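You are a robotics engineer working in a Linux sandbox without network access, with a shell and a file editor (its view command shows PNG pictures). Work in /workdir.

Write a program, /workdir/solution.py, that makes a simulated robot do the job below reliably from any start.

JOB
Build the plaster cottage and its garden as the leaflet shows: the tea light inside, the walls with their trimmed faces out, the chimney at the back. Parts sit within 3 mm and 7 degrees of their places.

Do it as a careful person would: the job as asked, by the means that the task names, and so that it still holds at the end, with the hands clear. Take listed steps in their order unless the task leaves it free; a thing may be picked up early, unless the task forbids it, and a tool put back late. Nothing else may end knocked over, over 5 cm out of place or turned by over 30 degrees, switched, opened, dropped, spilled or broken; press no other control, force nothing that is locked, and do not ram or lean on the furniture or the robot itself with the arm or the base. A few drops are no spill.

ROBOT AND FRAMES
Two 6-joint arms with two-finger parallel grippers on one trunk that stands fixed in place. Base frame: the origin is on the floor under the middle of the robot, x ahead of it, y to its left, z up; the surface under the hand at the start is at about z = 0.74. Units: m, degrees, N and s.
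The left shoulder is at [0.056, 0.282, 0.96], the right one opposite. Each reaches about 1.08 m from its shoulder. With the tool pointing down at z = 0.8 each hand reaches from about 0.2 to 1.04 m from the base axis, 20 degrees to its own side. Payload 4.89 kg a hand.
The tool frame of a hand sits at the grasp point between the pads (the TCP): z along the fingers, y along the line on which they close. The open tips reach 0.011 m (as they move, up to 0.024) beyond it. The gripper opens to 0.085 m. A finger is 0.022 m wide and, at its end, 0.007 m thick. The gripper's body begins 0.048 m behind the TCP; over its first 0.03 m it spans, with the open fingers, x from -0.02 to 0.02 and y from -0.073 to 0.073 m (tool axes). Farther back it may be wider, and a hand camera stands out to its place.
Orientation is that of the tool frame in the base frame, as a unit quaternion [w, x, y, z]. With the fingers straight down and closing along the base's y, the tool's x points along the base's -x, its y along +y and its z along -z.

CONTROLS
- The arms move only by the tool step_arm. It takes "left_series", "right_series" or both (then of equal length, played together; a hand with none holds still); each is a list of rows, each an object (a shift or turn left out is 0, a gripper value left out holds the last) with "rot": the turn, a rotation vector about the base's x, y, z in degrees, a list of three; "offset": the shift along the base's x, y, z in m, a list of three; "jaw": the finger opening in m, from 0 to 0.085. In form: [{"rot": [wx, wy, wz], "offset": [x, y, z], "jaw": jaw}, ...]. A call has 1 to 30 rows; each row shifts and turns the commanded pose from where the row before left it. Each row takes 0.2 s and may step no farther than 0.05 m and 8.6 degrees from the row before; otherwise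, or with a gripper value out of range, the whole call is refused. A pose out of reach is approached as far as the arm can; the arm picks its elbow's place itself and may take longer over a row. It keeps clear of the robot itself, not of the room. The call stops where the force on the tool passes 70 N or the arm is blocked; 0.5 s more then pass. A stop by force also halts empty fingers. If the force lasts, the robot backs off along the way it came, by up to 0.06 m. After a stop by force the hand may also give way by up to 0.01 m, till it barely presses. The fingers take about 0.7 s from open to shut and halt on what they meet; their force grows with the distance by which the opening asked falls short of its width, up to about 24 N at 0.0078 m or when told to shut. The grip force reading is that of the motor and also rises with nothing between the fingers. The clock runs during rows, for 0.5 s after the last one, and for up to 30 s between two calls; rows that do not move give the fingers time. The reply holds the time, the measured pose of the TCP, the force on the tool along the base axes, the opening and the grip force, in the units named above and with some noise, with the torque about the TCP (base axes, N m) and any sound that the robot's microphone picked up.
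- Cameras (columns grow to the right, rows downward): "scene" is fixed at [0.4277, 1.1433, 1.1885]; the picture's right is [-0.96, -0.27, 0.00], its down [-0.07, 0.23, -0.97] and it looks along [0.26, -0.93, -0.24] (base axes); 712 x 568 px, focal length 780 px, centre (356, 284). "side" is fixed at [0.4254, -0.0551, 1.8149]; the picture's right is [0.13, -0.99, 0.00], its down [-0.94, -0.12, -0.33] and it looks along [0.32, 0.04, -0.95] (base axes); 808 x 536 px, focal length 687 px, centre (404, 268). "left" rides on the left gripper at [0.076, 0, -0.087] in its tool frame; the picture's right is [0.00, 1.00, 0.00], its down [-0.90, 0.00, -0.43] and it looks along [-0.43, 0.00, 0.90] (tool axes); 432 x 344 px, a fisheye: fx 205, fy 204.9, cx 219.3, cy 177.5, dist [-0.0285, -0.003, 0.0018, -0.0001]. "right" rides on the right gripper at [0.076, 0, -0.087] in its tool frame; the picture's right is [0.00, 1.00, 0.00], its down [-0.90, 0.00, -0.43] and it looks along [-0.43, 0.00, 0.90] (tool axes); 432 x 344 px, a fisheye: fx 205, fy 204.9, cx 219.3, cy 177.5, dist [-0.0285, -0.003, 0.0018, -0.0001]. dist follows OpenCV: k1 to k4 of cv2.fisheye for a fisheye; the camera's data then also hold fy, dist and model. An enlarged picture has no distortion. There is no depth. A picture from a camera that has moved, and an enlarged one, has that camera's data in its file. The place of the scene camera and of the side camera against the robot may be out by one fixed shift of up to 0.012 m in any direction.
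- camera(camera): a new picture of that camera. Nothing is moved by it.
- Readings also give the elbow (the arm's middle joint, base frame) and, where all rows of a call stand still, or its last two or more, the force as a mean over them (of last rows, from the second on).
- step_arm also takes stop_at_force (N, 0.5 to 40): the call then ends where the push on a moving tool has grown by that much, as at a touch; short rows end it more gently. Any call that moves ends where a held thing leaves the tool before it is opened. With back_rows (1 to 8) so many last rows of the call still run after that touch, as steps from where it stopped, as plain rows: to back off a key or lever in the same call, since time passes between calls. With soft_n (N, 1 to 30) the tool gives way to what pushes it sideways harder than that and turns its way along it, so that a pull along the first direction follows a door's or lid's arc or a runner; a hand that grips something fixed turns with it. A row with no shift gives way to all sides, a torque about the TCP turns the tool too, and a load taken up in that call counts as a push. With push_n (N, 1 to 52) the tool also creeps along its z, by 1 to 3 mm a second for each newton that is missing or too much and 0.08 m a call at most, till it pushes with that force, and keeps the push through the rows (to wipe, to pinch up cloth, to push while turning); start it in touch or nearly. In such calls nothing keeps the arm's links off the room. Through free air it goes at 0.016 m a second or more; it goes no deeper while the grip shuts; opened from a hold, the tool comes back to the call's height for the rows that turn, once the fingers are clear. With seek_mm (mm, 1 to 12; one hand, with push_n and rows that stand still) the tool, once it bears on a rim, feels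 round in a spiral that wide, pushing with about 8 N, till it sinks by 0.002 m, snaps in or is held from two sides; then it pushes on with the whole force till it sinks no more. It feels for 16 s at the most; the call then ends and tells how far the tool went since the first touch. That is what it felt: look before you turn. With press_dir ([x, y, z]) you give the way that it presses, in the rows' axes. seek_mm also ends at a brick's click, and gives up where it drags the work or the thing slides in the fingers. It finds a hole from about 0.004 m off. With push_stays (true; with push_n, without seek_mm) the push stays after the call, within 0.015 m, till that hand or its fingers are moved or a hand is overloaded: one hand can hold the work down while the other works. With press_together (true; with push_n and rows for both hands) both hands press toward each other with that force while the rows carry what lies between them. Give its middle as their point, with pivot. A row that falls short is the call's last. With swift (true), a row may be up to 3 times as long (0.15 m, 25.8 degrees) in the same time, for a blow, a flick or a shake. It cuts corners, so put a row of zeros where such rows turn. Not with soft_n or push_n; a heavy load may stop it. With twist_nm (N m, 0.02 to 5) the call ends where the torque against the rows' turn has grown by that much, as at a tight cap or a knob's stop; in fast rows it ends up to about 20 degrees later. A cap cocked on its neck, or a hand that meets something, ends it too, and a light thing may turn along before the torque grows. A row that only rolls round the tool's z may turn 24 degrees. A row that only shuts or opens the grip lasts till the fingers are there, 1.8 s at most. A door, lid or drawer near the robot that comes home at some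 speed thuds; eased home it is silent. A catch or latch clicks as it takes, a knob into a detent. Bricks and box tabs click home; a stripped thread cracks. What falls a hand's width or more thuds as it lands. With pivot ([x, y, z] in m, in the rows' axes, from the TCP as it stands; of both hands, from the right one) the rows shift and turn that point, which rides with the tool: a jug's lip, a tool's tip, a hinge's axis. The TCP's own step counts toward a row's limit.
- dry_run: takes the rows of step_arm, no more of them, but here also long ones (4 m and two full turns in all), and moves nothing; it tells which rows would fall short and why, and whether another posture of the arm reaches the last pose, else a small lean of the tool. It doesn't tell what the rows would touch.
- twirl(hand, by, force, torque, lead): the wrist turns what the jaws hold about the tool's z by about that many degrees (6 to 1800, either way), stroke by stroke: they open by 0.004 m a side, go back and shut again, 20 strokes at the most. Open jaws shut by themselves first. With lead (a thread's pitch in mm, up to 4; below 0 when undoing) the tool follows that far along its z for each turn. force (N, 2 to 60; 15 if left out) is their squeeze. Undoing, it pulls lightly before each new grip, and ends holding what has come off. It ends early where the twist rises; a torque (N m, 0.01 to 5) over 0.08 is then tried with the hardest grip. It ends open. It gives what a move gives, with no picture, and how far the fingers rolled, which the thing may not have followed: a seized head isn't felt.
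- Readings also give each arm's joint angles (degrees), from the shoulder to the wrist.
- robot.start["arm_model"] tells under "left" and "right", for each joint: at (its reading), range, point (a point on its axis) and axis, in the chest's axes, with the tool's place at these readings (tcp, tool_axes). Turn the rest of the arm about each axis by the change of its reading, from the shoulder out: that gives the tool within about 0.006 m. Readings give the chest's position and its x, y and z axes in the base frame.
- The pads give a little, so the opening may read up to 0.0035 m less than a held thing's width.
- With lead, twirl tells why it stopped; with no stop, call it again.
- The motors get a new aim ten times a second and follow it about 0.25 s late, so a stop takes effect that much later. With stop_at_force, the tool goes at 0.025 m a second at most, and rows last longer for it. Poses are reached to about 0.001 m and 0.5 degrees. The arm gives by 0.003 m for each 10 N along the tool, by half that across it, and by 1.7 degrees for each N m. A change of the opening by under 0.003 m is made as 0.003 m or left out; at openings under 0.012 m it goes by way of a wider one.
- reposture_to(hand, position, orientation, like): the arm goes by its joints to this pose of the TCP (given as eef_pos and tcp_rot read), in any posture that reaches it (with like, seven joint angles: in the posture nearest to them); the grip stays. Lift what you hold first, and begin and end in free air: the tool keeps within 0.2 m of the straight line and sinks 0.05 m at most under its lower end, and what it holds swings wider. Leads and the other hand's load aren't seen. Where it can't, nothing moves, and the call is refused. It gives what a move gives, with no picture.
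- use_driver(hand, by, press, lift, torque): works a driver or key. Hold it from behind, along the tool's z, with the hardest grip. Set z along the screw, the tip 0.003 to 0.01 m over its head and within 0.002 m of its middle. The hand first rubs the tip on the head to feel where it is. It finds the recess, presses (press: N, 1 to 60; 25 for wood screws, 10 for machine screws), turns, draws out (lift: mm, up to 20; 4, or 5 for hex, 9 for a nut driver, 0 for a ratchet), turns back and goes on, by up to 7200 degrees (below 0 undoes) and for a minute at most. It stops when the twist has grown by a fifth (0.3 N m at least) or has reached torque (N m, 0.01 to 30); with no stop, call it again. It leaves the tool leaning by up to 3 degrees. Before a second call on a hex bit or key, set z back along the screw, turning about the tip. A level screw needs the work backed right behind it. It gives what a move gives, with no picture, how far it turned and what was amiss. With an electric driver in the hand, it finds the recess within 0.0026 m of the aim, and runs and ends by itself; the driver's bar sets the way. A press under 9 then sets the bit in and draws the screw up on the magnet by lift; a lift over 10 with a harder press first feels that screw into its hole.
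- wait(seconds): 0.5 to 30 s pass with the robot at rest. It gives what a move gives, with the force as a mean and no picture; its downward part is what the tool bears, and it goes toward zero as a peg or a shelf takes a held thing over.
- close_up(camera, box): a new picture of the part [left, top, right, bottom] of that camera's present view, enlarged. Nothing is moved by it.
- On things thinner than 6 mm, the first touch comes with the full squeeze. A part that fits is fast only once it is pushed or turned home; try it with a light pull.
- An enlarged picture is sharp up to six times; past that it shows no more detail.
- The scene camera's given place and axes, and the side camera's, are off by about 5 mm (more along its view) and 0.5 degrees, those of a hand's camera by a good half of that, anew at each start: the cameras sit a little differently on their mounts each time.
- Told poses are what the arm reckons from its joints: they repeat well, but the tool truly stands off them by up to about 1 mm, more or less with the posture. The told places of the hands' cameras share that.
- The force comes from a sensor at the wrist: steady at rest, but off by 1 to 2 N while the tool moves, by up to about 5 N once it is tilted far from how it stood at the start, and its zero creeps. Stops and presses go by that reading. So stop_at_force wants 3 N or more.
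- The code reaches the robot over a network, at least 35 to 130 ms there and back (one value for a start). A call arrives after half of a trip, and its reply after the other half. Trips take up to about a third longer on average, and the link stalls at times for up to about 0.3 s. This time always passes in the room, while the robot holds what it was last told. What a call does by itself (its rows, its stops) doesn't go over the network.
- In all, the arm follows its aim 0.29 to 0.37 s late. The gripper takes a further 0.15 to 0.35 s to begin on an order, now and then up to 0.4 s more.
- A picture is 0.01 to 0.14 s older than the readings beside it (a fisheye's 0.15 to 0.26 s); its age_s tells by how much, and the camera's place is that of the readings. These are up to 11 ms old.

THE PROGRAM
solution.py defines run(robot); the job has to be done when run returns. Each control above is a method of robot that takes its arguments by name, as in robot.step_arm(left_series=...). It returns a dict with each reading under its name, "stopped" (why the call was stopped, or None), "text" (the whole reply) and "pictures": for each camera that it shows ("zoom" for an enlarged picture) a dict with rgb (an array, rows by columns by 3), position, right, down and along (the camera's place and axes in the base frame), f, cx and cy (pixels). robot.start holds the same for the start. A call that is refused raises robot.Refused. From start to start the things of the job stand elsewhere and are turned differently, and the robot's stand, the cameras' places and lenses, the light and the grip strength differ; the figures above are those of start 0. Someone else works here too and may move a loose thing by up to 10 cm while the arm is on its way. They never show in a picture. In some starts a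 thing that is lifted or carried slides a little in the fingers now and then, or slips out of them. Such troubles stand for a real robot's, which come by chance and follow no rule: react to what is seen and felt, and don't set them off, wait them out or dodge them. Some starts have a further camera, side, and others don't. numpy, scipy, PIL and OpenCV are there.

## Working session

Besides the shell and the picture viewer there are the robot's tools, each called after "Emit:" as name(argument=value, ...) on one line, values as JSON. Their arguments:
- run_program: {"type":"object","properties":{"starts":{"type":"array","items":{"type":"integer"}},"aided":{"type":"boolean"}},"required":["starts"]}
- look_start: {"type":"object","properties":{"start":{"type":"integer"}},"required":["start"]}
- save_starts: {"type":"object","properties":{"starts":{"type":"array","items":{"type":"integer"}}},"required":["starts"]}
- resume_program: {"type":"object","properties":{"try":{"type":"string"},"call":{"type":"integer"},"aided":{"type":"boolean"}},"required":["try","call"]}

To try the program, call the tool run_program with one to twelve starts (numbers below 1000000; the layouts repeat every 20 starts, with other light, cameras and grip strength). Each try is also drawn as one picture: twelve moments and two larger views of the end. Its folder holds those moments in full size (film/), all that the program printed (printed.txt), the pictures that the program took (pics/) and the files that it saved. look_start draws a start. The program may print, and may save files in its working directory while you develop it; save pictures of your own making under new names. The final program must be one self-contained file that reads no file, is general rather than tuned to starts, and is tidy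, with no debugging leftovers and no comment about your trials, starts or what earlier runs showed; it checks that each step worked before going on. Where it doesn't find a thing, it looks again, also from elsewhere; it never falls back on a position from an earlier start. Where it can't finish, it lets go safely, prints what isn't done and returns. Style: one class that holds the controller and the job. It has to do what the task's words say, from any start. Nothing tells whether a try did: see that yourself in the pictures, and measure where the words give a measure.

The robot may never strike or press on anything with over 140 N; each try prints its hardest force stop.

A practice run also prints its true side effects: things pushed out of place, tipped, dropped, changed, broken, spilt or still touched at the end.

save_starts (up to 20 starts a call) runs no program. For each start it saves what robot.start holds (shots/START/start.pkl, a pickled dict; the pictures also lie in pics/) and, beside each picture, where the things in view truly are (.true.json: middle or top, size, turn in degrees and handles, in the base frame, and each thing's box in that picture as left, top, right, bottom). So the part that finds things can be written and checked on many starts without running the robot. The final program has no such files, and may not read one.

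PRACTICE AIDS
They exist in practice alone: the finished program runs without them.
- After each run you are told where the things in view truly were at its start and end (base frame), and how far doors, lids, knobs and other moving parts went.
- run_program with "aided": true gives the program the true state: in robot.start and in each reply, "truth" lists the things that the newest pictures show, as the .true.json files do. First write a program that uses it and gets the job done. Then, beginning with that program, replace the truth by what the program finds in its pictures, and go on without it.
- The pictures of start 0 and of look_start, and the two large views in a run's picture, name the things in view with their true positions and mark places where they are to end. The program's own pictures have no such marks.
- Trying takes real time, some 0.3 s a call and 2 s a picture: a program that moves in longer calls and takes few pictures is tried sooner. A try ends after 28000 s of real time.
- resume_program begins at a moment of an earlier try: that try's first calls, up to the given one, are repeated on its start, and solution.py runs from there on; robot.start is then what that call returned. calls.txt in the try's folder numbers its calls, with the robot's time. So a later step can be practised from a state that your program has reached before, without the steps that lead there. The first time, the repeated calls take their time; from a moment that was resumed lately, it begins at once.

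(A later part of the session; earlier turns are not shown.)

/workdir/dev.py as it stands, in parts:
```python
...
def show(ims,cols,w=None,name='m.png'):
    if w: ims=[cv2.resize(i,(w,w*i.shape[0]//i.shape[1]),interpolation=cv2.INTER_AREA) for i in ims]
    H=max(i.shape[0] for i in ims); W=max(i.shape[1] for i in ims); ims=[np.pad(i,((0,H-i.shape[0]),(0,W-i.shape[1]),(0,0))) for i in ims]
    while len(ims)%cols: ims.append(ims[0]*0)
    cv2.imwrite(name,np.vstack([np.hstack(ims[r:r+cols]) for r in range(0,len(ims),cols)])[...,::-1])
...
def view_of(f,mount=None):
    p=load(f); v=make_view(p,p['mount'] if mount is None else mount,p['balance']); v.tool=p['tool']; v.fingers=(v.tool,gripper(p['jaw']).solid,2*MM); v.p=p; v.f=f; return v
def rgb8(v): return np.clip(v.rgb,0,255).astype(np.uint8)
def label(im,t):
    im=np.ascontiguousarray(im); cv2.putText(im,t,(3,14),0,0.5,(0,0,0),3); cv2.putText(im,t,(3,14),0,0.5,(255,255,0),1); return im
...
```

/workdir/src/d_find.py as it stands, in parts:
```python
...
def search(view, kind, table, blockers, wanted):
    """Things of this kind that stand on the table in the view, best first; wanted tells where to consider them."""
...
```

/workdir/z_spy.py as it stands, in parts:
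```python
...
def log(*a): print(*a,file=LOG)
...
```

```bash
cd /workdir && cat src/j_job.py src/z_spy.py
```

```text
    # ------------------------------------------------------------ moving one part

    def placed(self, name):
        return next((thing for thing in self.things if thing.place == name), None)

    def spot(self, name):
        """A place of the leaflet, as a seat on what bears it."""
        kind, x, y, z, yaw = PLACES[name]
        if kind == "chimney":
            return make_spot(self.placed("roof"), upright(0, PEG * MM, RIDGE_TOP * MM), kind, name)
        outward = pose((0, -0.4 * MM * kind.endswith("gable"), 0))
        return make_spot(self.base, upright(x * MM, y * MM, z * MM, yaw * DEG) @ outward, kind, name)

    def rests(self, part):
        """Spots where a part can be set down for another grip: a free slot of the rack, or free table."""
        slots = [(x * MM, y * MM, FLOOR * MM) for size, x, y in RACK_SLOTS if part.kind.endswith(size)]
        if slots:
            others = np.array([thing.pose[:3, 3] for thing in self.things if thing is not part and not thing.lost])
            return [make_spot(self.rack, upright(*slot, yaw), "slot") for slot in slots
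                    if length(others - carry(self.rack.pose, slot)).min() > 0.02 for yaw in (0, np.pi)]
        known = np.vstack([carry(thing.pose, thing.shape.corners) for thing in self.things if thing.pose is not None])
        obstacles, radius = self.obstacles(part)[1:], part.shape.radius
        grid = box(np.arange(known[:, 0].min() + radius + 0.01, 0.96, 0.025), np.arange(-0.55, 0.25, 0.025), [TABLE + 5 * MM])
        rooms = np.array([clearance(point[None], obstacles, radius + 0.06) - radius for point in grid])
        chosen = []
        for k in np.argsort(length(grid[:, :2] - (0.7, -0.25)) - 5 * rooms):
            if rooms[k] > 0.01 and len(chosen) < 3 and all(length(grid[k] - point) > 0.1 for point in chosen):
                chosen.append(grid[k])
        return [make_spot(self.table, upright(x, y, 0, yaw), "table")
                for x, y, _ in chosen for yaw in np.arange(0, period(part.kind) or DEG, 30 * DEG)]

    def plan(self, name):
        """The part for a place and its next move."""
        kind, options = PLACES[name][0], []
        for part in self.things:
            if part.kind == kind and not part.place and not part.lost:
                scene = Record(kind=kind, obstacles=self.obstacles(part), hand=self.hand.name, known={})
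                move = first_move(scene, part.pose, self.spot(name), self.rests(part))
                if move:
                    options.append((part, move))
        if not options:
            raise Setback(f"no {kind} can be reached")
        return min(options, key=lambda option: option[1].cost)

    def take(self, part, grip):
        """Grips a part and lifts it clear. The fingers are never told to shut, which would crush the plaster."""
        tool = part.pose @ grip.tool
        self.hand.opening = grip.opening
        self.travel(self.above(tool, 0.02))
        if not self.feel((self.hand.aim - tool)[2, 3] - 4 * MM, 4 * MM):
            raise Setback(f"the fingers met something on the way to the {part.kind}")
        self.go(tool)
        slack = (invert(self.tool()) @ tool)[:3, 3] * [1, 0, 1]
        self.set_fingers(grip.width - SQUEEZE)
        if abs(self.gap() - grip.width) > SQUEEZE / 2:
            self.set_fingers(grip.opening)
            raise Setback(f"the grip on the {part.kind} failed")
        self.load = Record(part=part, grip=grip, held=shifted(invert(grip.tool), slack))
        part.support = None
        self.rise(0.022)

    def check_load(self, view):
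        """Renews how the part sits between the pads, where the view can tell."""
        load = self.load
        if abs(self.gap() - load.grip.width) > SQUEEZE / 2:
            raise Setback(f"the {load.part.kind} slipped out")
        pads = view.tool @ pose((0, 0, tip_reach(load.grip.width) - 8 * MM))
        if load.grip.width < 0.012:
            found = fit_edge_on(view, load.part.shape, load.part.pose, pads)
        elif load.part.shape.radius > 0.035:
            found = fit(view, load.part.shape, load.part.pose, [6 * MM, 0, 6 * MM, 0, 6 * DEG, 0], [view.fingers], pads)
        else:
            return
        if found.share > 0.5:
            load.part.pose = found.pose
            load.seen = invert(view.tool) @ found.pose

    def sight(self, move, shift):
        """One picture of the held part and its seat; renews both."""
        support, part = move.spot.support, self.load.part
        goal = support.pose @ move.seat
        view = self.picture(np.vstack([carry(self.tool() @ self.load.held, part.shape.corners * 1.2),
                                       post(oval(*goal[:2, 3], part.shape.radius + 0.04), [goal[2, 3]])]))
        self.load.seen = self.load.held
        self.check_load(view)
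        if support is not self.table and not self.confirm(view, support, shift, shift / 0.15):
            support.lost = True
            raise Setback(f"the {support.kind} isn't where it was")

    def seek(self, width):
        """Feels round for the hole in a spiral, with a light push."""
        self.readings = self.robot.step_arm(**{self.hand.name + "_series": [{"jaw": self.hand.opening}] * 3},
                                            push_n=7, seek_mm=width, press_dir=[0, 0, -1])
        self.hand.aim = self.tool()

    def put(self, move):
        """Carries the held part to its seat, feels it home and lets go."""
        spot, part = move.spot, self.load.part
        narrows = BETWEEN_GABLES if part.kind == "wall" and spot.place else spot.entry

        def over(height, nudge=0.0, aside=0.0):
            tool = shifted(spot.support.pose @ move.seat, UP * height) @ invert(self.load.seen)
            return shifted(tool, unit(np.cross(tool[:3, 1], UP)) * nudge + tool[:3, 1] * aside)

        def short():
            return (self.tool() - over(0))[2, 3]

        self.load.seen = self.load.held
        self.travel(self.above(self.aloft(over(narrows)), 0))
        self.sight(move, 8 * MM)
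        self.go(within_reach(self.hand.name, over(narrows + 0.03), LEAST_SPARE), over(narrows + APPROACH), step=0.03)
        for nudge in NUDGES:
            self.sight(move, 3 * MM)
            before = spot.support.pose
            self.line_up(over(narrows + APPROACH, nudge * MM), self.load.seen[:3, 3])
            self.feel(narrows + APPROACH + 6 * MM, 1.4 * MM)
            first = short()
            if spot.seek and 2.5 * MM < first < spot.entry + APPROACH:
                self.seek(spot.seek)
            if short() < spot.home or first - short() > spot.entry - 3 * MM > 0:
                break
            narrows = spot.entry if short() < spot.entry + APPROACH else narrows
            self.go(shifted(self.hand.aim, UP * (narrows + APPROACH - short())), step=0.006)
        else:
            raise Setback(f"the {part.kind} doesn't go into its place")
        if spot.support.place:
            self.sight(move, 5 * MM)
            self.go(shifted(self.hand.aim, (before - spot.support.pose)[:3, 3]), step=MM)
            self.settle(spot.support, before)
        self.set_fingers(move.grip.opening)
        self.load = None
        part.support = None if spot.support is self.table else spot.support
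        self.settle(part, spot.support.pose @ move.seat)
        self.rise()

    def misfit(self, part, spot):
        """How far a part is from its seat, as a share of what is allowed."""
        off = invert(spot.support.pose @ spot.seat) @ part.pose
        turn = wrap(heading(off), period(part.kind)) if period(part.kind) else 0.0
        return max(length(off[:3, 3]) / (3 * MM), abs(turn) / (7 * DEG))

    def fill(self, name):
        """Brings a part to one place of the leaflet and checks that it sits there."""
        for _ in range(5):
            part, move = self.plan(name)
            self.use(move.hand)
            before = part.pose
            self.inspect(part)
            if length((part.pose - before)[:3, 3]) > 5 * MM or length(turn_between(before, part.pose)) > 4 * DEG:
                continue
            self.use(move.hand)
            self.take(part, move.grip)
            self.put(move)
            if move.spot.place:
                self.inspect(part)
                if self.misfit(part, move.spot) < 0.75:
                    part.place = name
                    return
        raise Setback(f"the {name} doesn't come to its place")

    def recover(self):
        """Brings the hand to free air after a setback."""
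        if self.load:
            self.picture()
            raise RuntimeError("load")
        self.rise()

    # ------------------------------------------------------------ the whole job

    def build(self):
        self.use("right")
        self.find_wall()
        for name in PLACES:
            for _ in range(ATTEMPTS):
                try:
                    self.survey()
                    self.fill(name)
                    break
                except Setback as setback:
                    print(f"{name}: {setback}")
                    self.recover()
            else:
                break
        self.park()
        missing = [name for name in PLACES if not self.placed(name)]
        print("Not done: " + ", ".join(missing) if missing else "The cottage and its garden are built.")


def run(robot):
    CottageBuilder(robot).build()cat: src/z_spy.py: No such file or directory
```

```bash
cd /workdir && ls && cat z_spy.py && cat dev.py
```

```text
cal0.pkl
cottage.py
dev.py
dump.py
explib.py
fake.py
log.txt
m.png
m1.png
m_scene0.png
m_scene1.png
m_side0.png
m_side1.png
mk.sh
mont.py
pics
rect.py
runs
shots
solution.py
src
src_bak1
start0
t1.py
t10.py
t11.py
t12.py
t13.py
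t14.py
t15.py
t16.py
t17.py
t18.py
t19.py
t2.py
t20.py
t21.py
t3.py
t4.py
t5.py
t6.py
t7.py
t8.py
t9.py
tmp
truths.py
z_exp.py
z_spy.py
z_survey.py


import pickle,traceback,time
np.set_printoptions(precision=1,suppress=True,linewidth=200)
NAMES={'garden base':'base','panel rack':'rack','door gable':'door gable','heart gable':'heart gable','window wall':'wall','picket fence':'fence','cottage roof':'roof','chimney':'chimney','battery tea light':'light','garden tree':'tree','toadstool':'toadstool','pond frog':'frog','leaflet':'leaflet'}
LOG=open('log.txt','w',buffering=1)
def log(*a): print(*a,file=LOG)
def desc(T): return np.r_[T[:3,3]*1000,np.cross(UP,T[:3,2])[:2]/DEG,heading(T)/DEG]
def delta(A,B): return np.r_[(B-A)[:3,3]*1000,turn_between(A,B)/DEG]
class Spy:
    def __init__(s,r): s.r=r; s.start=r.start; s.Refused=r.Refused; s.truth=r.start.get('truth'); s.pic=None; s.calls=0; s.stop=None
    def __getattr__(s,k):
        def f(**a):
            o=getattr(s.r,k)(**a); s.calls+=1
            if o.get('pictures'): s.pic=list(o['pictures'].values())[0]
            if o.get('truth') is not None: s.truth=o['truth']
            if o.get('stopped') and 'as was asked' not in o['stopped'] and 'it sank' not in o['stopped']: log('   STOP',s.calls,o['stopped'][:400]); s.stop=1
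            if o.get('heard'): log('   SOUND',s.calls,o['heard'])
            return o
        return f
_judge=judge
def judge(view,kind,frame,shift,turn,blockers):
    f=_judge(view,kind,frame,shift,turn,blockers); view.last=f; return f
class Saver(CottageBuilder):
    n=0
    def L(s,*a): log(f"{s.readings['t']:.0f}s c{s.robot.calls} {s.hand.name[0] if s.hand else ''}",*a)
    def err(s,kind,T):
        c=carry(T,SHAPES[kind].middle); ts=[t for t in s.robot.truth or [] if NAMES.get(t['name'])==kind]
        if not ts or kind=='leaflet': return ''
        t=min(ts,key=lambda t:length(c-t['centre']))
        return f"err {(c-t['centre'])*1000} yaw {wrap(heading(T)-t['yaw']*DEG,period(kind) or 1e-9)/DEG:.1f} tilt {t['tilt']}"
    def picture(self,points=None):
        v=super().picture(points); v.n=self.n
        p=dict(self.robot.pic); p.update(truth=self.robot.truth,tool=v.tool,jaw=self.gap(),hand=self.hand.name,balance=self.hand.balance,mount=self.hand.mount,
            things=[(t.kind,t.pose,t.place) for t in self.things if not t.lost],table=TABLE,held=(self.load.part.kind,self.load.held) if self.load else None,t=self.readings['t'])
        p['rgb']=cv2.imencode('.png',np.ascontiguousarray(p['rgb']))[1]
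        pickle.dump(p,open('v%03d.pkl'%self.n,'wb')); self.n+=1
        return v
    def calibrate(s,thing):
        v=super().calibrate(thing); s.L('calibrated',delta(np.eye(4),s.hand.mount),'z %.4f'%thing.pose[2,3],s.err(thing.kind,thing.pose)); return v
    def sighting(s,view,thing):
        f=super().sighting(view,thing)
        if f and f.merit>.2: s.L(f'v{view.n} sighting',thing.kind,'%.2f'%f.merit,s.err(thing.kind,f.pose))
        return f
    def confirm(s,view,thing,*a):
        b=thing.pose; r=super().confirm(view,thing,*a); f=view.last
        s.L(f'v{view.n} confirm',thing.kind,f'merit {f.merit:.2f} share {f.share:.2f} n {f.count} d',delta(b,f.pose)[[0,1,5]],s.err(thing.kind,f.pose)); return r
    def plan(s,name):
        p,m=super().plan(name); s.L('== PLAN',name,m.hand,'relay' if not m.spot.place else '',f'cost {m.cost:.1f}',desc(m.grip.tool),'at',desc(p.pose)[[0,1,5]]); return p,m
    def line_up(s,goal,point):
        c=s.robot.calls; super().line_up(goal,point); s.L('  line',s.robot.calls-c,(carry(s.tool(),point)-carry(goal,point))*1000,delta(goal,s.tool())[3:],'spare %.0f elbow %.0f'%(posture(s.hand.name,s.tool()).spare*1000,s.readings[s.hand.name+'_joint angles'][3]))
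    def feel(s,depth,step):
        g=shifted(s.hand.aim,-UP*depth); r=super().feel(depth,step); s.L('  feel',r,'load' if s.load else '',delta(g,s.tool()),np.array(s.readings[s.hand.name+'_force'])); return r
    def true_of(s):
        T=s.tool()@s.load.held; c=carry(T,s.load.part.shape.middle); ts=[t for t in s.robot.truth or [] if NAMES.get(t['name'])==s.load.part.kind]
        if not ts: return None,None
        t=min(ts,key=lambda t:length(c-t['centre'])); e=(np.array(t['centre'])-c)*1000; y=s.tool()[:3,1]
        return np.array([e@unit(np.cross(y,UP)),e@y,e[2]]),t
    def check_load(s,view):
        super().check_load(view); e,t=s.true_of()
        d=(view.tool@s.load.seen)@invert(view.tool@s.load.held); y=view.tool[:3,1]; ax=unit(np.cross(y,UP)); P=view.tool@s.load.held
        c=carry(P,s.load.part.shape.middle); dc=(carry(d,c)-c)*1000; df=(carry(d,P[:3,3])-P[:3,3])*1000
        s.L(f'v{view.n}   in hand {s.load.part.kind} centre',np.array([dc@ax,dc[2]]),'foot %.1f'%(df@ax),'turn %.1f'%(turn_between(np.eye(4),d)@y/DEG),*(('true',e,'tilt',t['tilt']) if t else ()))
    def seek(s,w):
        z=s.tool(); super().seek(w); s.L('  SEEK',delta(z,s.tool())[:3],str(s.readings['stopped'])[30:90])
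    def rise(s,least=0.02):
        if s.load and not hasattr(s.load,'e') and s.robot.truth:
            s.load.e=s.true_of()[0]; s.load.tilt=0; s.L('  gripped',s.load.part.kind,s.load.e,'gap %.1f'%(s.gap()*1000),s.readings[s.hand.name+'_grip_force'])
            if s.load.grip.width<.012: s.picture(carry(s.tool()@s.load.held,s.load.part.shape.corners*1.3))
        super().rise(least)
    def play(s,tools,**o):
        r=super().play(tools,**o)
        if s.load and getattr(s.load,'e',None) is not None:
            e,t=s.true_of()
            if t and length(e-s.load.e)>1.9: s.L('  TRUE-SLIDE',s.load.part.kind,e-s.load.e,'tilt',t['tilt'],'gap %.1f'%(s.gap()*1000),'z %.3f'%t['centre'][2],'rows',len(tools)); s.load.e=e
        return r
    def misfit(s,part,spot):
        r=super().misfit(part,spot); s.L('misfit %.2f'%r,desc(invert(spot.support.pose@spot.seat)@part.pose)); return r
    def recover(s):
        s.L('RECOVER',traceback.format_exc().splitlines()[-1]); super().recover()
def run(robot):
    b=Saver(Spy(robot))
    try: b.build()
    except Exception: log(traceback.format_exc()); print(traceback.format_exc()[-100:])
    b.L('END')
import glob,pickle,time,importlib,sys,os
os.chdir('/workdir')
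open('cottage.py','w').write(''.join(open(f).read() for f in sorted(glob.glob('src/[a-y]_*.py'))))
from cottage import *
np.set_printoptions(precision=2,suppress=True,linewidth=180)
def load(f):
    p=pickle.load(open(f,'rb'))
    if 'rgb' in p and p['rgb'].ndim<3: p['rgb']=cv2.imdecode(p['rgb'],1)
    return p
def overlay(view,shape,T,blockers=(),k=2):
    im=cv2.resize(np.clip(view.rgb,0,255).astype(np.uint8),None,fx=k,fy=k,interpolation=cv2.INTER_CUBIC)
    P,px,n=visible_edges(view,shape,T,blockers)
    if len(P):
      t,w=nearest_peaks(*edge_peaks(view,px,n,4),np.zeros(len(P)),1.5)
      for (u,v),ww in zip(px,w): cv2.circle(im,(int(((u+.5)*k-.5)*16),int(((v+.5)*k-.5)*16)),16,(0,255,255) if ww>.25 else (255,0,255),-1,cv2.LINE_AA,4)
    return im
def show(ims,cols,w=None,name='m.png'):
    if w: ims=[cv2.resize(i,(w,w*i.shape[0]//i.shape[1]),interpolation=cv2.INTER_AREA) for i in ims]
    H=max(i.shape[0] for i in ims); W=max(i.shape[1] for i in ims); ims=[np.pad(i,((0,H-i.shape[0]),(0,W-i.shape[1]),(0,0))) for i in ims]
    while len(ims)%cols: ims.append(ims[0]*0)
    cv2.imwrite(name,np.vstack([np.hstack(ims[r:r+cols]) for r in range(0,len(ims),cols)])[...,::-1])
def desc(T): return np.r_[T[:3,3]*1000,np.cross(UP,T[:3,2])[:2]/DEG,heading(T)/DEG]
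def view_of(f,mount=None):
    p=load(f); v=make_view(p,p['mount'] if mount is None else mount,p['balance']); v.tool=p['tool']; v.fingers=(v.tool,gripper(p['jaw']).solid,2*MM); v.p=p; v.f=f; return v
def rgb8(v): return np.clip(v.rgb,0,255).astype(np.uint8)
def label(im,t):
    im=np.ascontiguousarray(im); cv2.putText(im,t,(3,14),0,0.5,(0,0,0),3); cv2.putText(im,t,(3,14),0,0.5,(255,255,0),1); return im
NAMES={'garden base':'base','panel rack':'rack','door gable':'door gable','heart gable':'heart gable','window wall':'wall','picket fence':'fence','cottage roof':'roof','chimney':'chimney','battery tea light':'light','garden tree':'tree','toadstool':'toadstool','pond frog':'frog','leaflet':'leaflet'}
def true_pose(t):
    k=NAMES[t['name']]; T=upright(*t['centre'],t['yaw']*DEG)
    mid=np.array([0,0.0965,0.1325]) if k=='leaflet' else SHAPES[k].middle
    T=T@pose(-mid); T[2,3]=t['foot_top_z'][0]; return k,T
def true_things(i):
    from truths import truth
    seen=truth(i%20)
    for f in glob.glob(f'runs/0??_start{i%20+20}/v00[19].pkl')[:2]: seen=seen+(load(f)['truth'] or [])
    out=[]
    for t in seen:
        if t['name'] in NAMES:
            k,T=true_pose(t)
            if not any(k==a and length(T[:3,3]-B[:3,3])<.005 for a,B in out): out.append((k,T))
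    return out
STARTS=(20,21,22,23,25,26,30,31,32,33,34,37)
def chart(Y,w=950,h=300,title=''):
    Y=np.asarray(Y,float).reshape(len(Y),-1); im=np.full((h,w,3),255,np.uint8); m=np.abs(Y).max()*1.05
    f=lambda i,y:(int(40+i*(w-50)/len(Y)),int(h/2-y/m*h/2))
    st=10**np.floor(np.log10(m)); st=st/2 if m/st<3 else st
    for y in np.arange(-np.floor(m/st)*st,m,st): cv2.line(im,f(0,y),f(len(Y),y),(210,210,210)); cv2.putText(im,'%.2g'%round(y,6),(0,f(0,y)[1]+4),0,.4,(0,0,0))
    for k,col in zip(range(Y.shape[1]),[(255,0,0),(0,160,0),(0,0,255),(200,150,0),(200,0,200),(0,180,180)]):
        for i in range(len(Y)):
            cv2.circle(im,f(i,Y[i,k]),2,col,-1)
            if i: cv2.line(im,f(i-1,Y[i-1,k]),f(i,Y[i,k]),col,1,cv2.LINE_AA)
    cv2.putText(im,title,(50,14),0,.5,(0,0,0)); return im
```

```bash
cd /workdir && for s in 1 4 8; do echo == $s; tail -n 28 runs/018_start$s/log.txt | cut -c1-220; done
```

```text
== 1
    ~~~~~~~~~~^^^^^^^^^^^^^^
  File "solution.py", line 1399, in sight
    self.check_load(view)
    ~~~~~~~~~~~~~~~^^^^^^
  File "solution.py", line 1564, in check_load
    super().check_load(view); e,t=s.true_of()
    ~~~~~~~~~~~~~~~~~~^^^^^^
  File "solution.py", line 1380, in check_load
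    raise Setback(f"the {load.part.kind} slipped out")
<run_path>.Setback: the frog slipped out

During handling of the above exception, another exception occurred:

Traceback (most recent call last):
  File "solution.py", line 1587, in run
    try: b.build()
         ~~~~~~~^^
  File "solution.py", line 1495, in build
    self.recover()
    ~~~~~~~~~~~~^^
  File "solution.py", line 1584, in recover
    s.L('RECOVER',traceback.format_exc().splitlines()[-1]); super().recover()
                                                            ~~~~~~~~~~~~~~~^^
  File "solution.py", line 1479, in recover
    raise RuntimeError("load")
RuntimeError: load

444s c244 r END
== 4
    ~~~~~~~~^^^^^^
  File "solution.py", line 1423, in put
    self.travel(self.above(self.aloft(over(narrows)), 0))
    ~~~~~~~~~~~^^^^^^^^^^^^^^^^^^^^^^^^^^^^^^^^^^^^^^^^^^
  File "solution.py", line 1131, in travel
    return self.go(*stops[1:] or [goal])
           ~~~~~~~^^^^^^^^^^^^^^^^^^^^^^
  File "solution.py", line 1064, in go
    raise Setback("the arm was stopped: " + self.readings["stopped"])
<run_path>.Setback: the arm was stopped: stopped in row 5 (right hand): the held thing left the tool; the commanded pose is now the measured one

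During handling of the above exception, another exception occurred:

Traceback (most recent call last):
  File "solution.py", line 1587, in run
    try: b.build()
         ~~~~~~~^^
  File "solution.py", line 1495, in build
    self.recover()
    ~~~~~~~~~~~~^^
  File "solution.py", line 1584, in recover
    s.L('RECOVER',traceback.format_exc().splitlines()[-1]); super().recover()
                                                            ~~~~~~~~~~~~~~~^^
  File "solution.py", line 1479, in recover
    raise RuntimeError("load")
RuntimeError: load

341s c187 r END
== 8
Traceback (most recent call last):
  File "solution.py", line 1491, in build
    self.fill(name)
    ~~~~~~~~~^^^^^^
  File "solution.py", line 1467, in fill
    self.put(move)
    ~~~~~~~~^^^^^^
  File "solution.py", line 1439, in put
    raise Setback(f"the {part.kind} doesn't go into its place")
<run_path>.Setback: the wall doesn't go into its place

During handling of the above exception, another exception occurred:

Traceback (most recent call last):
  File "solution.py", line 1587, in run
    try: b.build()
         ~~~~~~~^^
  File "solution.py", line 1495, in build
    self.recover()
    ~~~~~~~~~~~~^^
  File "solution.py", line 1584, in recover
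    s.L('RECOVER',traceback.format_exc().splitlines()[-1]); super().recover()
                                                            ~~~~~~~~~~~~~~~^^
  File "solution.py", line 1479, in recover
    raise RuntimeError("load")
RuntimeError: load

444s c289 r END
```

```bash
cd /workdir && echo ==1; grep -E '^[0-9]+s|STOP|SOUND' runs/018_start1/log.txt | tail -n 14 | cut -c1-200; echo ==4; grep -E '^[0-9]+s|STOP|SOUND' runs/018_start4/log.txt | tail -n 9 | cut -c1-200; echo ==8; grep -E '^[0-9]+s|STOP|SOUND' runs/018_start8/log.txt | sed -n '/PLAN right wall/,$p' | cut -c1-170 | head -n 60
```

```text
==1
416s c225 r == PLAN frog right  cost 5.8 [ 2.   2.7 27.4 -0.  -0.  -0. ] at [ 729.4 -292.1   77.3]
419s c227 r v58 confirm frog merit 0.80 share 0.82 n 117 d [-0.7 -0.7 -0.1] err [ 1.1 -0.2  0.1] yaw 2.2 tilt 0
425s c229 r   feel True  [-0.4  0.1  0.2 -0.1  0.1 -0.1] [-0.2 -1.2  0.2]
428s c231 r   gripped frog [-0.  -0.4 -0.3] gap 27.9 21.1
433s c233 r   TRUE-SLIDE frog [ 2.   0.1 -0.7] tilt 2 gap 27.9 z 0.870 rows 13
433s c234 r v59   in hand frog centre [-0. -0.] foot -0.0 turn 0.0 true [ 1.9 -0.4 -1. ] tilt 2
433s c234 r v59 confirm base merit 0.95 share 0.98 n 211 d [ 0.3 -0.5  0.1] err [ 0.7 -0.3  0. ] yaw -0.2 tilt 0
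436s c235 r   TRUE-SLIDE frog [ 4.1 -1.  -2.1] tilt 39 gap 26.0 z 0.768 rows 5
436s c236 r v60   in hand frog centre [-0.  0.] foot -0.0 turn 0.0 true [ 6.1 -1.4 -3.1] tilt 39
436s c236 r v60 confirm base merit 0.65 share 0.99 n 121 d [ 0.2 -0.8 -0.1] err [ 0.9 -1.1  0. ] yaw -0.3 tilt 0
442s c240 r   line 4 [-0.  -0.   0.8] [ 0.5 -0.1 -0.1] spare 46 elbow 39
443s c241 r   feel False load [-0.1 -0.3 17.9  0.1 -0.  -0.1] [-0.4 -1.5  0. ]
444s c243 r RECOVER <run_path>.Setback: the frog slipped out
444s c244 r END
==4
325s c178 r misfit 0.14 [ 0.4  0.1 -0.   0.   0.   1. ]
325s c178 r == PLAN roof right  cost 0.8 [ -0.   -0.   80.3  -0.    0.  -90. ] at [ 750.4 -543.4  109.3]
328s c180 r v49 confirm roof merit 0.78 share 0.79 n 449 d [-1.2  0.4 -0.3] err [0.2 0.  0. ] yaw -0.0 tilt 0
335s c182 r   feel True  [ 0.4 -0.2 -0.9  0.1  0.1  0. ] [-0.9  0.6 -0.5]
338s c184 r   gripped roof [ 0.3 -0.5 -0.1] gap 22.1 17.8
   STOP 186 stopped in row 5 (right hand): the held thing left the tool; the commanded pose is now the measured one
341s c186 r   TRUE-SLIDE roof [   7.2   -3.6 -179.4] tilt 0 gap 15.6 z 0.780 rows 27
341s c186 r RECOVER <run_path>.Setback: the arm was stopped: stopped in row 5 (right hand): the held thing left the tool; the commanded pose is now the measured one
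341s c187 r END
==8
199s c125 l == PLAN right wall right  cost 1.3 [ -0.    0.   55.5  -0.    0.  180. ] at [813.5  68.5 -85.1]
207s c128 r v39 confirm rack merit 0.94 share 0.95 n 444 d [ 0.3  2.4 -0.8] err [1.3 1.8 0. ] yaw -0.3 tilt 0
207s c128 r v39 confirm wall merit 0.93 share 0.94 n 289 d [ 0.1 -0.4 -0.5] err [1.1 0.4 0.1] yaw -0.4 tilt 0
213s c130 r   feel True  [ 0.2  0.4 -0.2  0.1  0.   0. ] [0.  0.2 0.3]
216s c132 r   gripped wall [0.5 0.4 1.1] gap 10.0 20.6
221s c136 r v41   in hand wall centre [0.6 2.8] foot 0.1 turn 1.0 true [0.6 0.3 0. ] tilt 0
221s c136 r v41 confirm base merit 0.98 share 0.99 n 417 d [-0.5  1.6 -0.9] err [0.2 1.  0. ] yaw 0.1 tilt 0
223s c138 r v42   in hand wall centre [0.4 2.9] foot 0.5 turn -0.1 true [0.8 0.2 0.9] tilt 1
223s c138 r v42 confirm base merit 0.96 share 0.97 n 346 d [ 0.3 -0.7  0. ] err [0.5 0.3 0. ] yaw 0.2 tilt 0
224s c139 r   line 1 [-0.2  0.3 -0.4] [ 0.1 -0.1 -0.2] spare 98 elbow 57
234s c141 r   feel False load [ 0.1  0.4 15.3  0.1 -0.1 -0.1] [-0.3 -0.2  0.5]
238s c142 r   SEEK [ 0.3 -0.5 -6.7]  it sank and bears again, or is held from two sides; the com
242s c146 r v43 confirm base merit 0.98 share 0.98 n 457 d [-0.   0.2 -0. ] err [0.5 0.6 0. ] yaw 0.1 tilt 0
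242s c146 r v43 confirm wall merit 0.44 share 0.88 n 177 d [-6.1  0.1  0.7] err [-6.2 -0.2  0.1] yaw 0.9 tilt 0
242s c146 r misfit 2.04 [-6.1  0.5  0.   0.   0.   0.7]
242s c146 r == PLAN right wall right  cost 0.2 [ -0.    0.   55.5  -0.    0.  180. ] at [ 823.8 -152.2    4.9]
244s c148 r v44 confirm base merit 0.97 share 0.98 n 501 d [ 0.3 -0.1  0. ] err [0.8 0.5 0. ] yaw 0.2 tilt 0
244s c148 r v44 confirm wall merit 0.43 share 0.87 n 166 d [-4.5 -0.4 -0.1] err [-10.4  -0.7   0.1] yaw 0.8 tilt 0
249s c150 r   feel True  [ 0.3  0.4  0.5 -0.1 -0.1 -0.2] [-0.4  0.1  1.1]
251s c152 r   gripped wall [10.5  0.1  0.7] gap 10.0 19.4
255s c156 r v46   in hand wall centre [5.9 6.4] foot 4.8 turn 2.4 true [10.6 -0.3  0.5] tilt 0
255s c156 r v46 confirm base merit 0.98 share 0.99 n 427 d [-0.3  0.2  0.1] err [0.5 0.7 0. ] yaw 0.2 tilt 0
256s c158 r v47   in hand wall centre [8.8 6. ] foot 9.0 turn -0.5 true [10.4 -0.1  1.3] tilt 2
256s c158 r v47 confirm base merit 0.87 share 0.88 n 324 d [ 0.3 -0.  -0.1] err [0.8 0.7 0. ] yaw 0.2 tilt 0
262s c163 r   line 5 [-0.2 -0.2  0.6] [-0.2 -0.1  0.2] spare 103 elbow 58
272s c165 r   feel False load [-0.5 -0.5 18.8 -0.1 -0.   0.2] [-0.1 -0.2  0.6]
275s c166 r   SEEK [-0.6  0.  -7.5]  it sank and bears again, or is held from two sides; the com
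280s c170 r v48 confirm base merit 0.97 share 0.98 n 461 d [0.2 0.2 0.1] err [0.  0.9 0. ] yaw 0.3 tilt 0
280s c170 r v48 confirm wall merit 0.45 share 0.91 n 177 d [-6.3 -0.1  0.2] err [-6.8 -0.1  0.1] yaw 0.5 tilt 0
280s c170 r misfit 2.10 [-6.3  0.3  0.   0.   0.   0.2]
280s c170 r == PLAN right wall right  cost 0.2 [ -0.    0.   55.5  -0.    0.  180. ] at [ 824.2 -152.1    4.5]
281s c172 r v49 confirm base merit 0.96 share 0.97 n 511 d [-0.  -0.3  0. ] err [-0.   0.6  0. ] yaw 0.3 tilt 0
281s c172 r v49 confirm wall merit 0.43 share 0.86 n 167 d [-3.9 -0.4 -0.1] err [-10.7  -0.7   0.1] yaw 0.4 tilt 0
286s c174 r   feel True  [-0.3  0.2  0.6  0.1 -0.2 -0.1] [0.2 0.1 0.3]
288s c176 r   gripped wall [10.8 -0.2  0.9] gap 10.0 20.5
292s c180 r v51   in hand wall centre [6.3 6.1] foot 5.4 turn 1.8 true [10.6  0.2  0.3] tilt 0
292s c180 r v51 confirm base merit 0.98 share 0.99 n 426 d [ 0.1 -0.   0. ] err [0.  0.6 0. ] yaw 0.3 tilt 0
294s c182 r v52   in hand wall centre [6.3 6.3] foot 5.5 turn 1.6 true [10.7 -0.1  1.4] tilt 2
294s c182 r v52 confirm base merit 0.90 share 0.90 n 323 d [ 0.1  0.3 -0.1] err [0.1 0.9 0. ] yaw 0.3 tilt 0
298s c186 r   line 4 [ 0.4  0.3 -0.5] [-0.1  0.1 -0. ] spare 110 elbow 60
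300s c187 r   feel False load [ 0.3 -0.9 68.9 -0.2  0.  -0.2] [ 0.  -1.1  0.3]
302s c189 r v53   in hand wall centre [9.8 3.5] foot 9.9 turn -0.3 true [10.3 -0.5  0.2] tilt 2
302s c189 r v53 confirm base merit 0.96 share 0.97 n 330 d [ 0.1 -0.3 -0. ] err [0.2 0.6 0. ] yaw 0.3 tilt 0
303s c190 r   line 1 [ 0.  -0.1  0.4] [-0.2 -0.2  0.1] spare 105 elbow 59
313s c192 r   feel False load [-0.1  0.  15.9 -0.2 -0.1  0.1] [-0.4  0.4  0.4]
316s c193 r   SEEK [-0.6 -0.5 -7. ]  it sank and bears again, or is held from two sides; the com
321s c197 r v54 confirm base merit 0.98 share 0.99 n 453 d [-0.2  0.2 -0. ] err [-0.   0.9  0. ] yaw 0.3 tilt 0
321s c197 r v54 confirm wall merit 0.45 share 0.90 n 177 d [-6.2 -0.2  0.9] err [-6.7 -0.2  0.1] yaw 1.2 tilt 0
321s c197 r misfit 2.08 [-6.2  0.3  0.   0.   0.   0.9]
321s c197 r == PLAN right wall right  cost 0.2 [ -0.    0.   55.5  -0.    0.  180. ] at [ 824.3 -152.2    5.2]
322s c199 r v55 confirm base merit 0.97 share 0.98 n 503 d [ 0.2 -0.2  0.1] err [0.2 0.7 0. ] yaw 0.3 tilt 0
322s c199 r v55 confirm wall merit 0.44 share 0.89 n 167 d [-4.1 -0.4 -0.2] err [-10.6  -0.7   0.1] yaw 1.1 tilt 0
327s c201 r   feel True  [ 0.2 -0.1  0.3 -0.2 -0.1  0. ] [-0.2  0.3  0.1]
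329s c203 r   gripped wall [10.5 -0.   0.7] gap 10.0 20.7
333s c207 r v57   in hand wall centre [5.9 5.9] foot 4.8 turn 2.2 true [10.  -0.1  0. ] tilt 0
333s c207 r v57 confirm base merit 0.97 share 0.98 n 428 d [-0.1 -0.1  0.1] err [0.  0.6 0. ] yaw 0.4 tilt 0
334s c209 r v58   in hand wall centre [8.2 5.9] foot 8.5 turn -0.5 true [10.1 -0.2  0.6] tilt 2
334s c209 r v58 confirm base merit 0.94 share 0.95 n 319 d [ 0.   0.2 -0.1] err [0.1 0.8 0. ] yaw 0.3 tilt 0
336s c210 r   line 1 [ 0.2 -0.2 -0.4] [-0.2 -0.2 -0.1] spare 103 elbow 58
346s c212 r   feel False load [-0.2 -0.  18.8 -0.2 -0.1 -0.1] [-0.4  0.5 -0.1]
```

```bash
cd /workdir && cat > sv.py <<'E'
import sys
from dev import *
# usage: sv.py width cols run:idx,idx ...
w=int(sys.argv[1]); cols=int(sys.argv[2]); ims=[]
for a in sys.argv[3:]:
    r,idx=a.split(':')
    for i in idx.split(','):
        v=view_of(f'runs/{r}/v{int(i):03d}.pkl'); im=rgb8(v); im=cv2.resize(im,(w,w*im.shape[0]//im.shape[1]),interpolation=cv2.INTER_AREA); ims.append(label(im,f'{r[4:]} v{i}'))
show(ims,cols)
E
python3 sv.py 400 3 018_start8:42,43,44 018_start1:59,60,61
```

```text
(no output)
```

View /workdir/m.png

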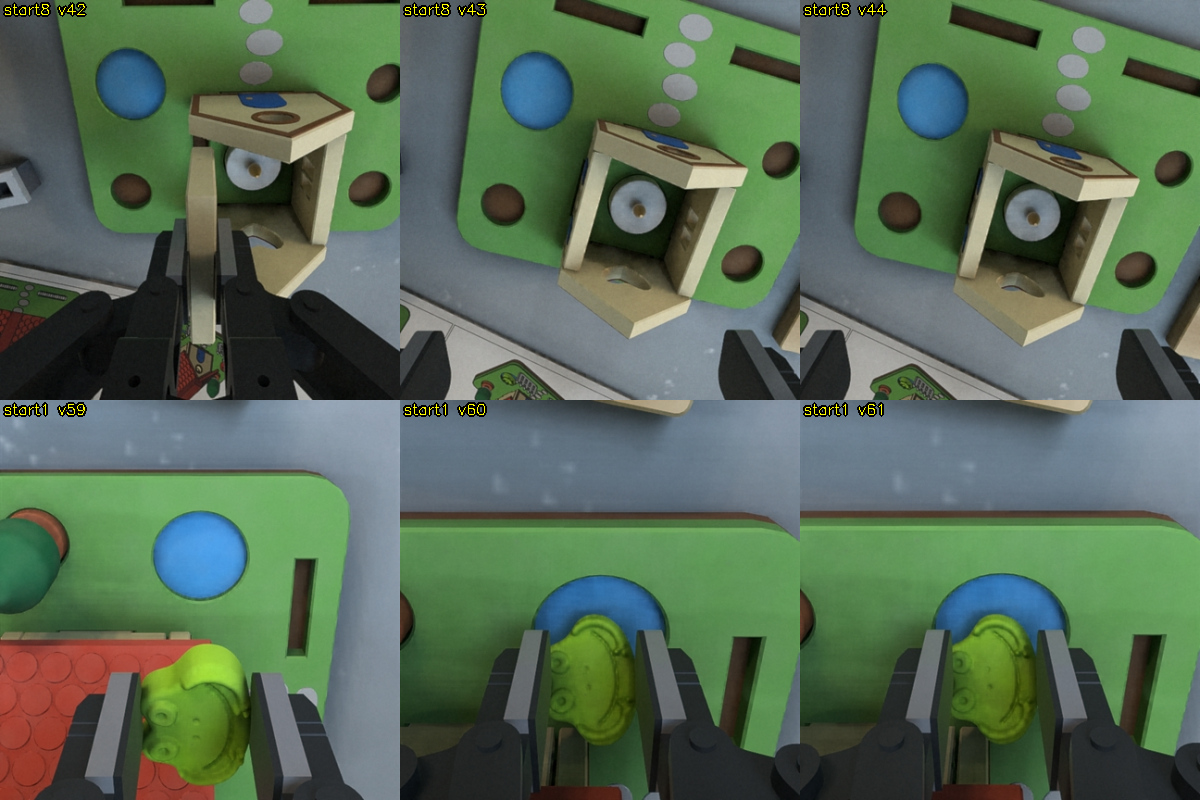

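```bash
cd /workdir && for s in 1 2 3 4 5 6 7 8; do echo "== $s"; grep -E 'TRUE-SLIDE|SOUND|STOP|RECOVER' runs/018_start$s/log.txt | cut -c1-130 | head -n 14; echo "plans $(grep -c PLAN runs/018_start$s/log.txt) seeks $(grep -c SEEK runs/018_start$s/log.txt) feels $(grep -c 'feel False load' runs/018_start$s/log.txt) relays $(grep -c relay runs/018_start$s/log.txt)"; done
```

```text
== 1
157s c90 r   TRUE-SLIDE door gable [-2.4 -1.3 -1. ] tilt 0 gap 9.9 z 0.914 rows 27
196s c110 r   TRUE-SLIDE wall [ 1.5  2.3 -0.1] tilt 0 gap 9.9 z 0.893 rows 17
244s c136 r   TRUE-SLIDE wall [-2.  -0.1 -1. ] tilt 0 gap 9.9 z 0.842 rows 2
275s c140 r   TRUE-SLIDE wall [ 0.5 -0.1  2.6] tilt 0 gap 18.7 z 0.776 rows 1
304s c156 r   TRUE-SLIDE roof [ 0.4  1.6 -4.4] tilt 0 gap 22.0 z 0.901 rows 19
380s c204 r   TRUE-SLIDE tree [ 2.1 -0.2  0.1] tilt 0 gap 42.0 z 0.780 rows 1
404s c219 r   TRUE-SLIDE tree [-1.2 -1.9  0.2] tilt 1 gap 32.3 z 0.796 rows 2
433s c233 r   TRUE-SLIDE frog [ 2.   0.1 -0.7] tilt 2 gap 27.9 z 0.870 rows 13
436s c235 r   TRUE-SLIDE frog [ 4.1 -1.  -2.1] tilt 39 gap 26.0 z 0.768 rows 5
444s c243 r RECOVER <run_path>.Setback: the frog slipped out
    s.L('RECOVER',traceback.format_exc().splitlines()[-1]); super().recover()
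plans 10 seeks 1 feels 10 relays 0
== 2
372s c210 r   TRUE-SLIDE tree [-0.1 -1.  -2.3] tilt 0 gap 31.9 z 0.895 rows 19
plans 13 seeks 3 feels 13 relays 0
== 3
388s c218 r   TRUE-SLIDE tree [ 3.1 -0.1 -0. ] tilt 0 gap 41.9 z 0.780 rows 1
455s c263 r   TRUE-SLIDE frog [-1.1 -0.3 -1.7] tilt 0 gap 37.1 z 0.758 rows 1
plans 13 seeks 4 feels 16 relays 0
== 4
283s c162 r   TRUE-SLIDE wall [ 0.3  0.1 -2.4] tilt 3 gap 10.0 z 0.891 rows 14
   STOP 186 stopped in row 5 (right hand): the held thing left the tool; the commanded pose is now the measured one
341s c186 r   TRUE-SLIDE roof [   7.2   -3.6 -179.4] tilt 0 gap 15.6 z 0.780 rows 27
341s c186 r RECOVER <run_path>.Setback: the arm was stopped: stopped in row 5 (right hand): the held thing left the tool; the comm
    s.L('RECOVER',traceback.format_exc().splitlines()[-1]); super().recover()
plans 8 seeks 2 feels 6 relays 1
== 5
196s c118 r   TRUE-SLIDE wall [ 1.2  0.2 -2.5] tilt 3 gap 9.9 z 0.891 rows 14
plans 13 seeks 1 feels 13 relays 0
== 6
231s c140 l   TRUE-SLIDE wall [-0.3  0.  -2.8] tilt 2 gap 10.0 z 0.841 rows 3
plans 13 seeks 1 feels 16 relays 0
== 7
116s c73 l   TRUE-SLIDE heart gable [-1.7  1.7 -0.7] tilt 0 gap 10.0 z 0.913 rows 27
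144s c82 l   TRUE-SLIDE heart gable [-1.5 -0.   1.9] tilt 0 gap 18.5 z 0.797 rows 1
245s c141 l   TRUE-SLIDE wall [2.2 0.2 0.5] tilt 0 gap 10.0 z 0.893 rows 17
436s c258 r   TRUE-SLIDE toadstool [-1.8  0.7  0.3] tilt 1 gap 31.4 z 0.884 rows 17
plans 13 seeks 2 feels 13 relays 0
== 8
395s c245 r RECOVER <run_path>.Setback: the right wall doesn't come to its place
444s c288 r RECOVER <run_path>.Setback: the wall doesn't go into its place
    s.L('RECOVER',traceback.format_exc().splitlines()[-1]); super().recover()
plans 10 seeks 5 feels 17 relays 0
```

```bash
cd /workdir && cat > st.py <<'E'
import sys,re,glob
for d in sorted(glob.glob(f'runs/{sys.argv[1]}_start*'),key=lambda d:int(d.split('start')[1])):
    out=[];cur=None
    for l in open(d+'/log.txt'):
        m=re.search(r'== PLAN (.*?) (right|left) (relay)? ?cost',l)
        if m: cur=[m.group(1).replace('right ','R').replace('left ','L').replace(' gable','G')+('*' if m.group(3) else ''),'']; out.append(cur)
        elif cur is None: continue
        elif 'feel False load' in l: cur[1]+='f'
        elif 'feel True load' in l: cur[1]+='T'
        elif 'SEEK' in l: cur[1]+='s'
        elif 'TRUE-SLIDE' in l: cur[1]+='~'
        elif 'RECOVER' in l: cur[1]+='!'
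        elif 'misfit' in l: cur[1]+=' '+l.split('misfit')[1].split()[0][:3]
    print(d.split('start')[1],'|',', '.join(f'{a}:{b}' for a,b in out if b not in('f 0.0','f 0.1','f 0.2','f 0.3')))
E
python3 st.py 018
```

```text
1 | frontG:~f 0.1, Lwall:~f 0.1, Rwall:~fs~ 0.2, roof:~f 0.1, Ltree:f~ 0.2, Rtree:~f 0.2, frog:~~f!!
2 | chimney:fs 0.2, Rtree:~fs 0.1, frog:f 0.5, toadstool:f 0.4, Rfence:fs 0.2
3 | frontG:fs 0.2, Lwall:ffff 0.1, Rwall:fs 0.2, Ltree:fs~ 0.1, frog:f~ 0.3, Rfence:fs 0.3
4 | tea light:, Lwall:fs 0.6, Rwall*:f, Rwall:~fs 0.1, roof:~!!
5 | Rwall:~fs 0.3, Rtree:f 0.4
6 | backG:f 0.4, Lwall:fs 0.1, Rwall:~f 0.1, roof:ffff 0.1, chimney:f 0.4, toadstool:f 0.4
7 | backG:~fs~ 0.3, Rwall:~f 0.6, toadstool:~fs 0.2
8 | Rwall:fs 2.0, Rwall:fs 2.1, Rwall:ffs 2.0, Rwall:fs 2.2, Rwall:ffs 2.1!, Rwall:ffffff!!
```

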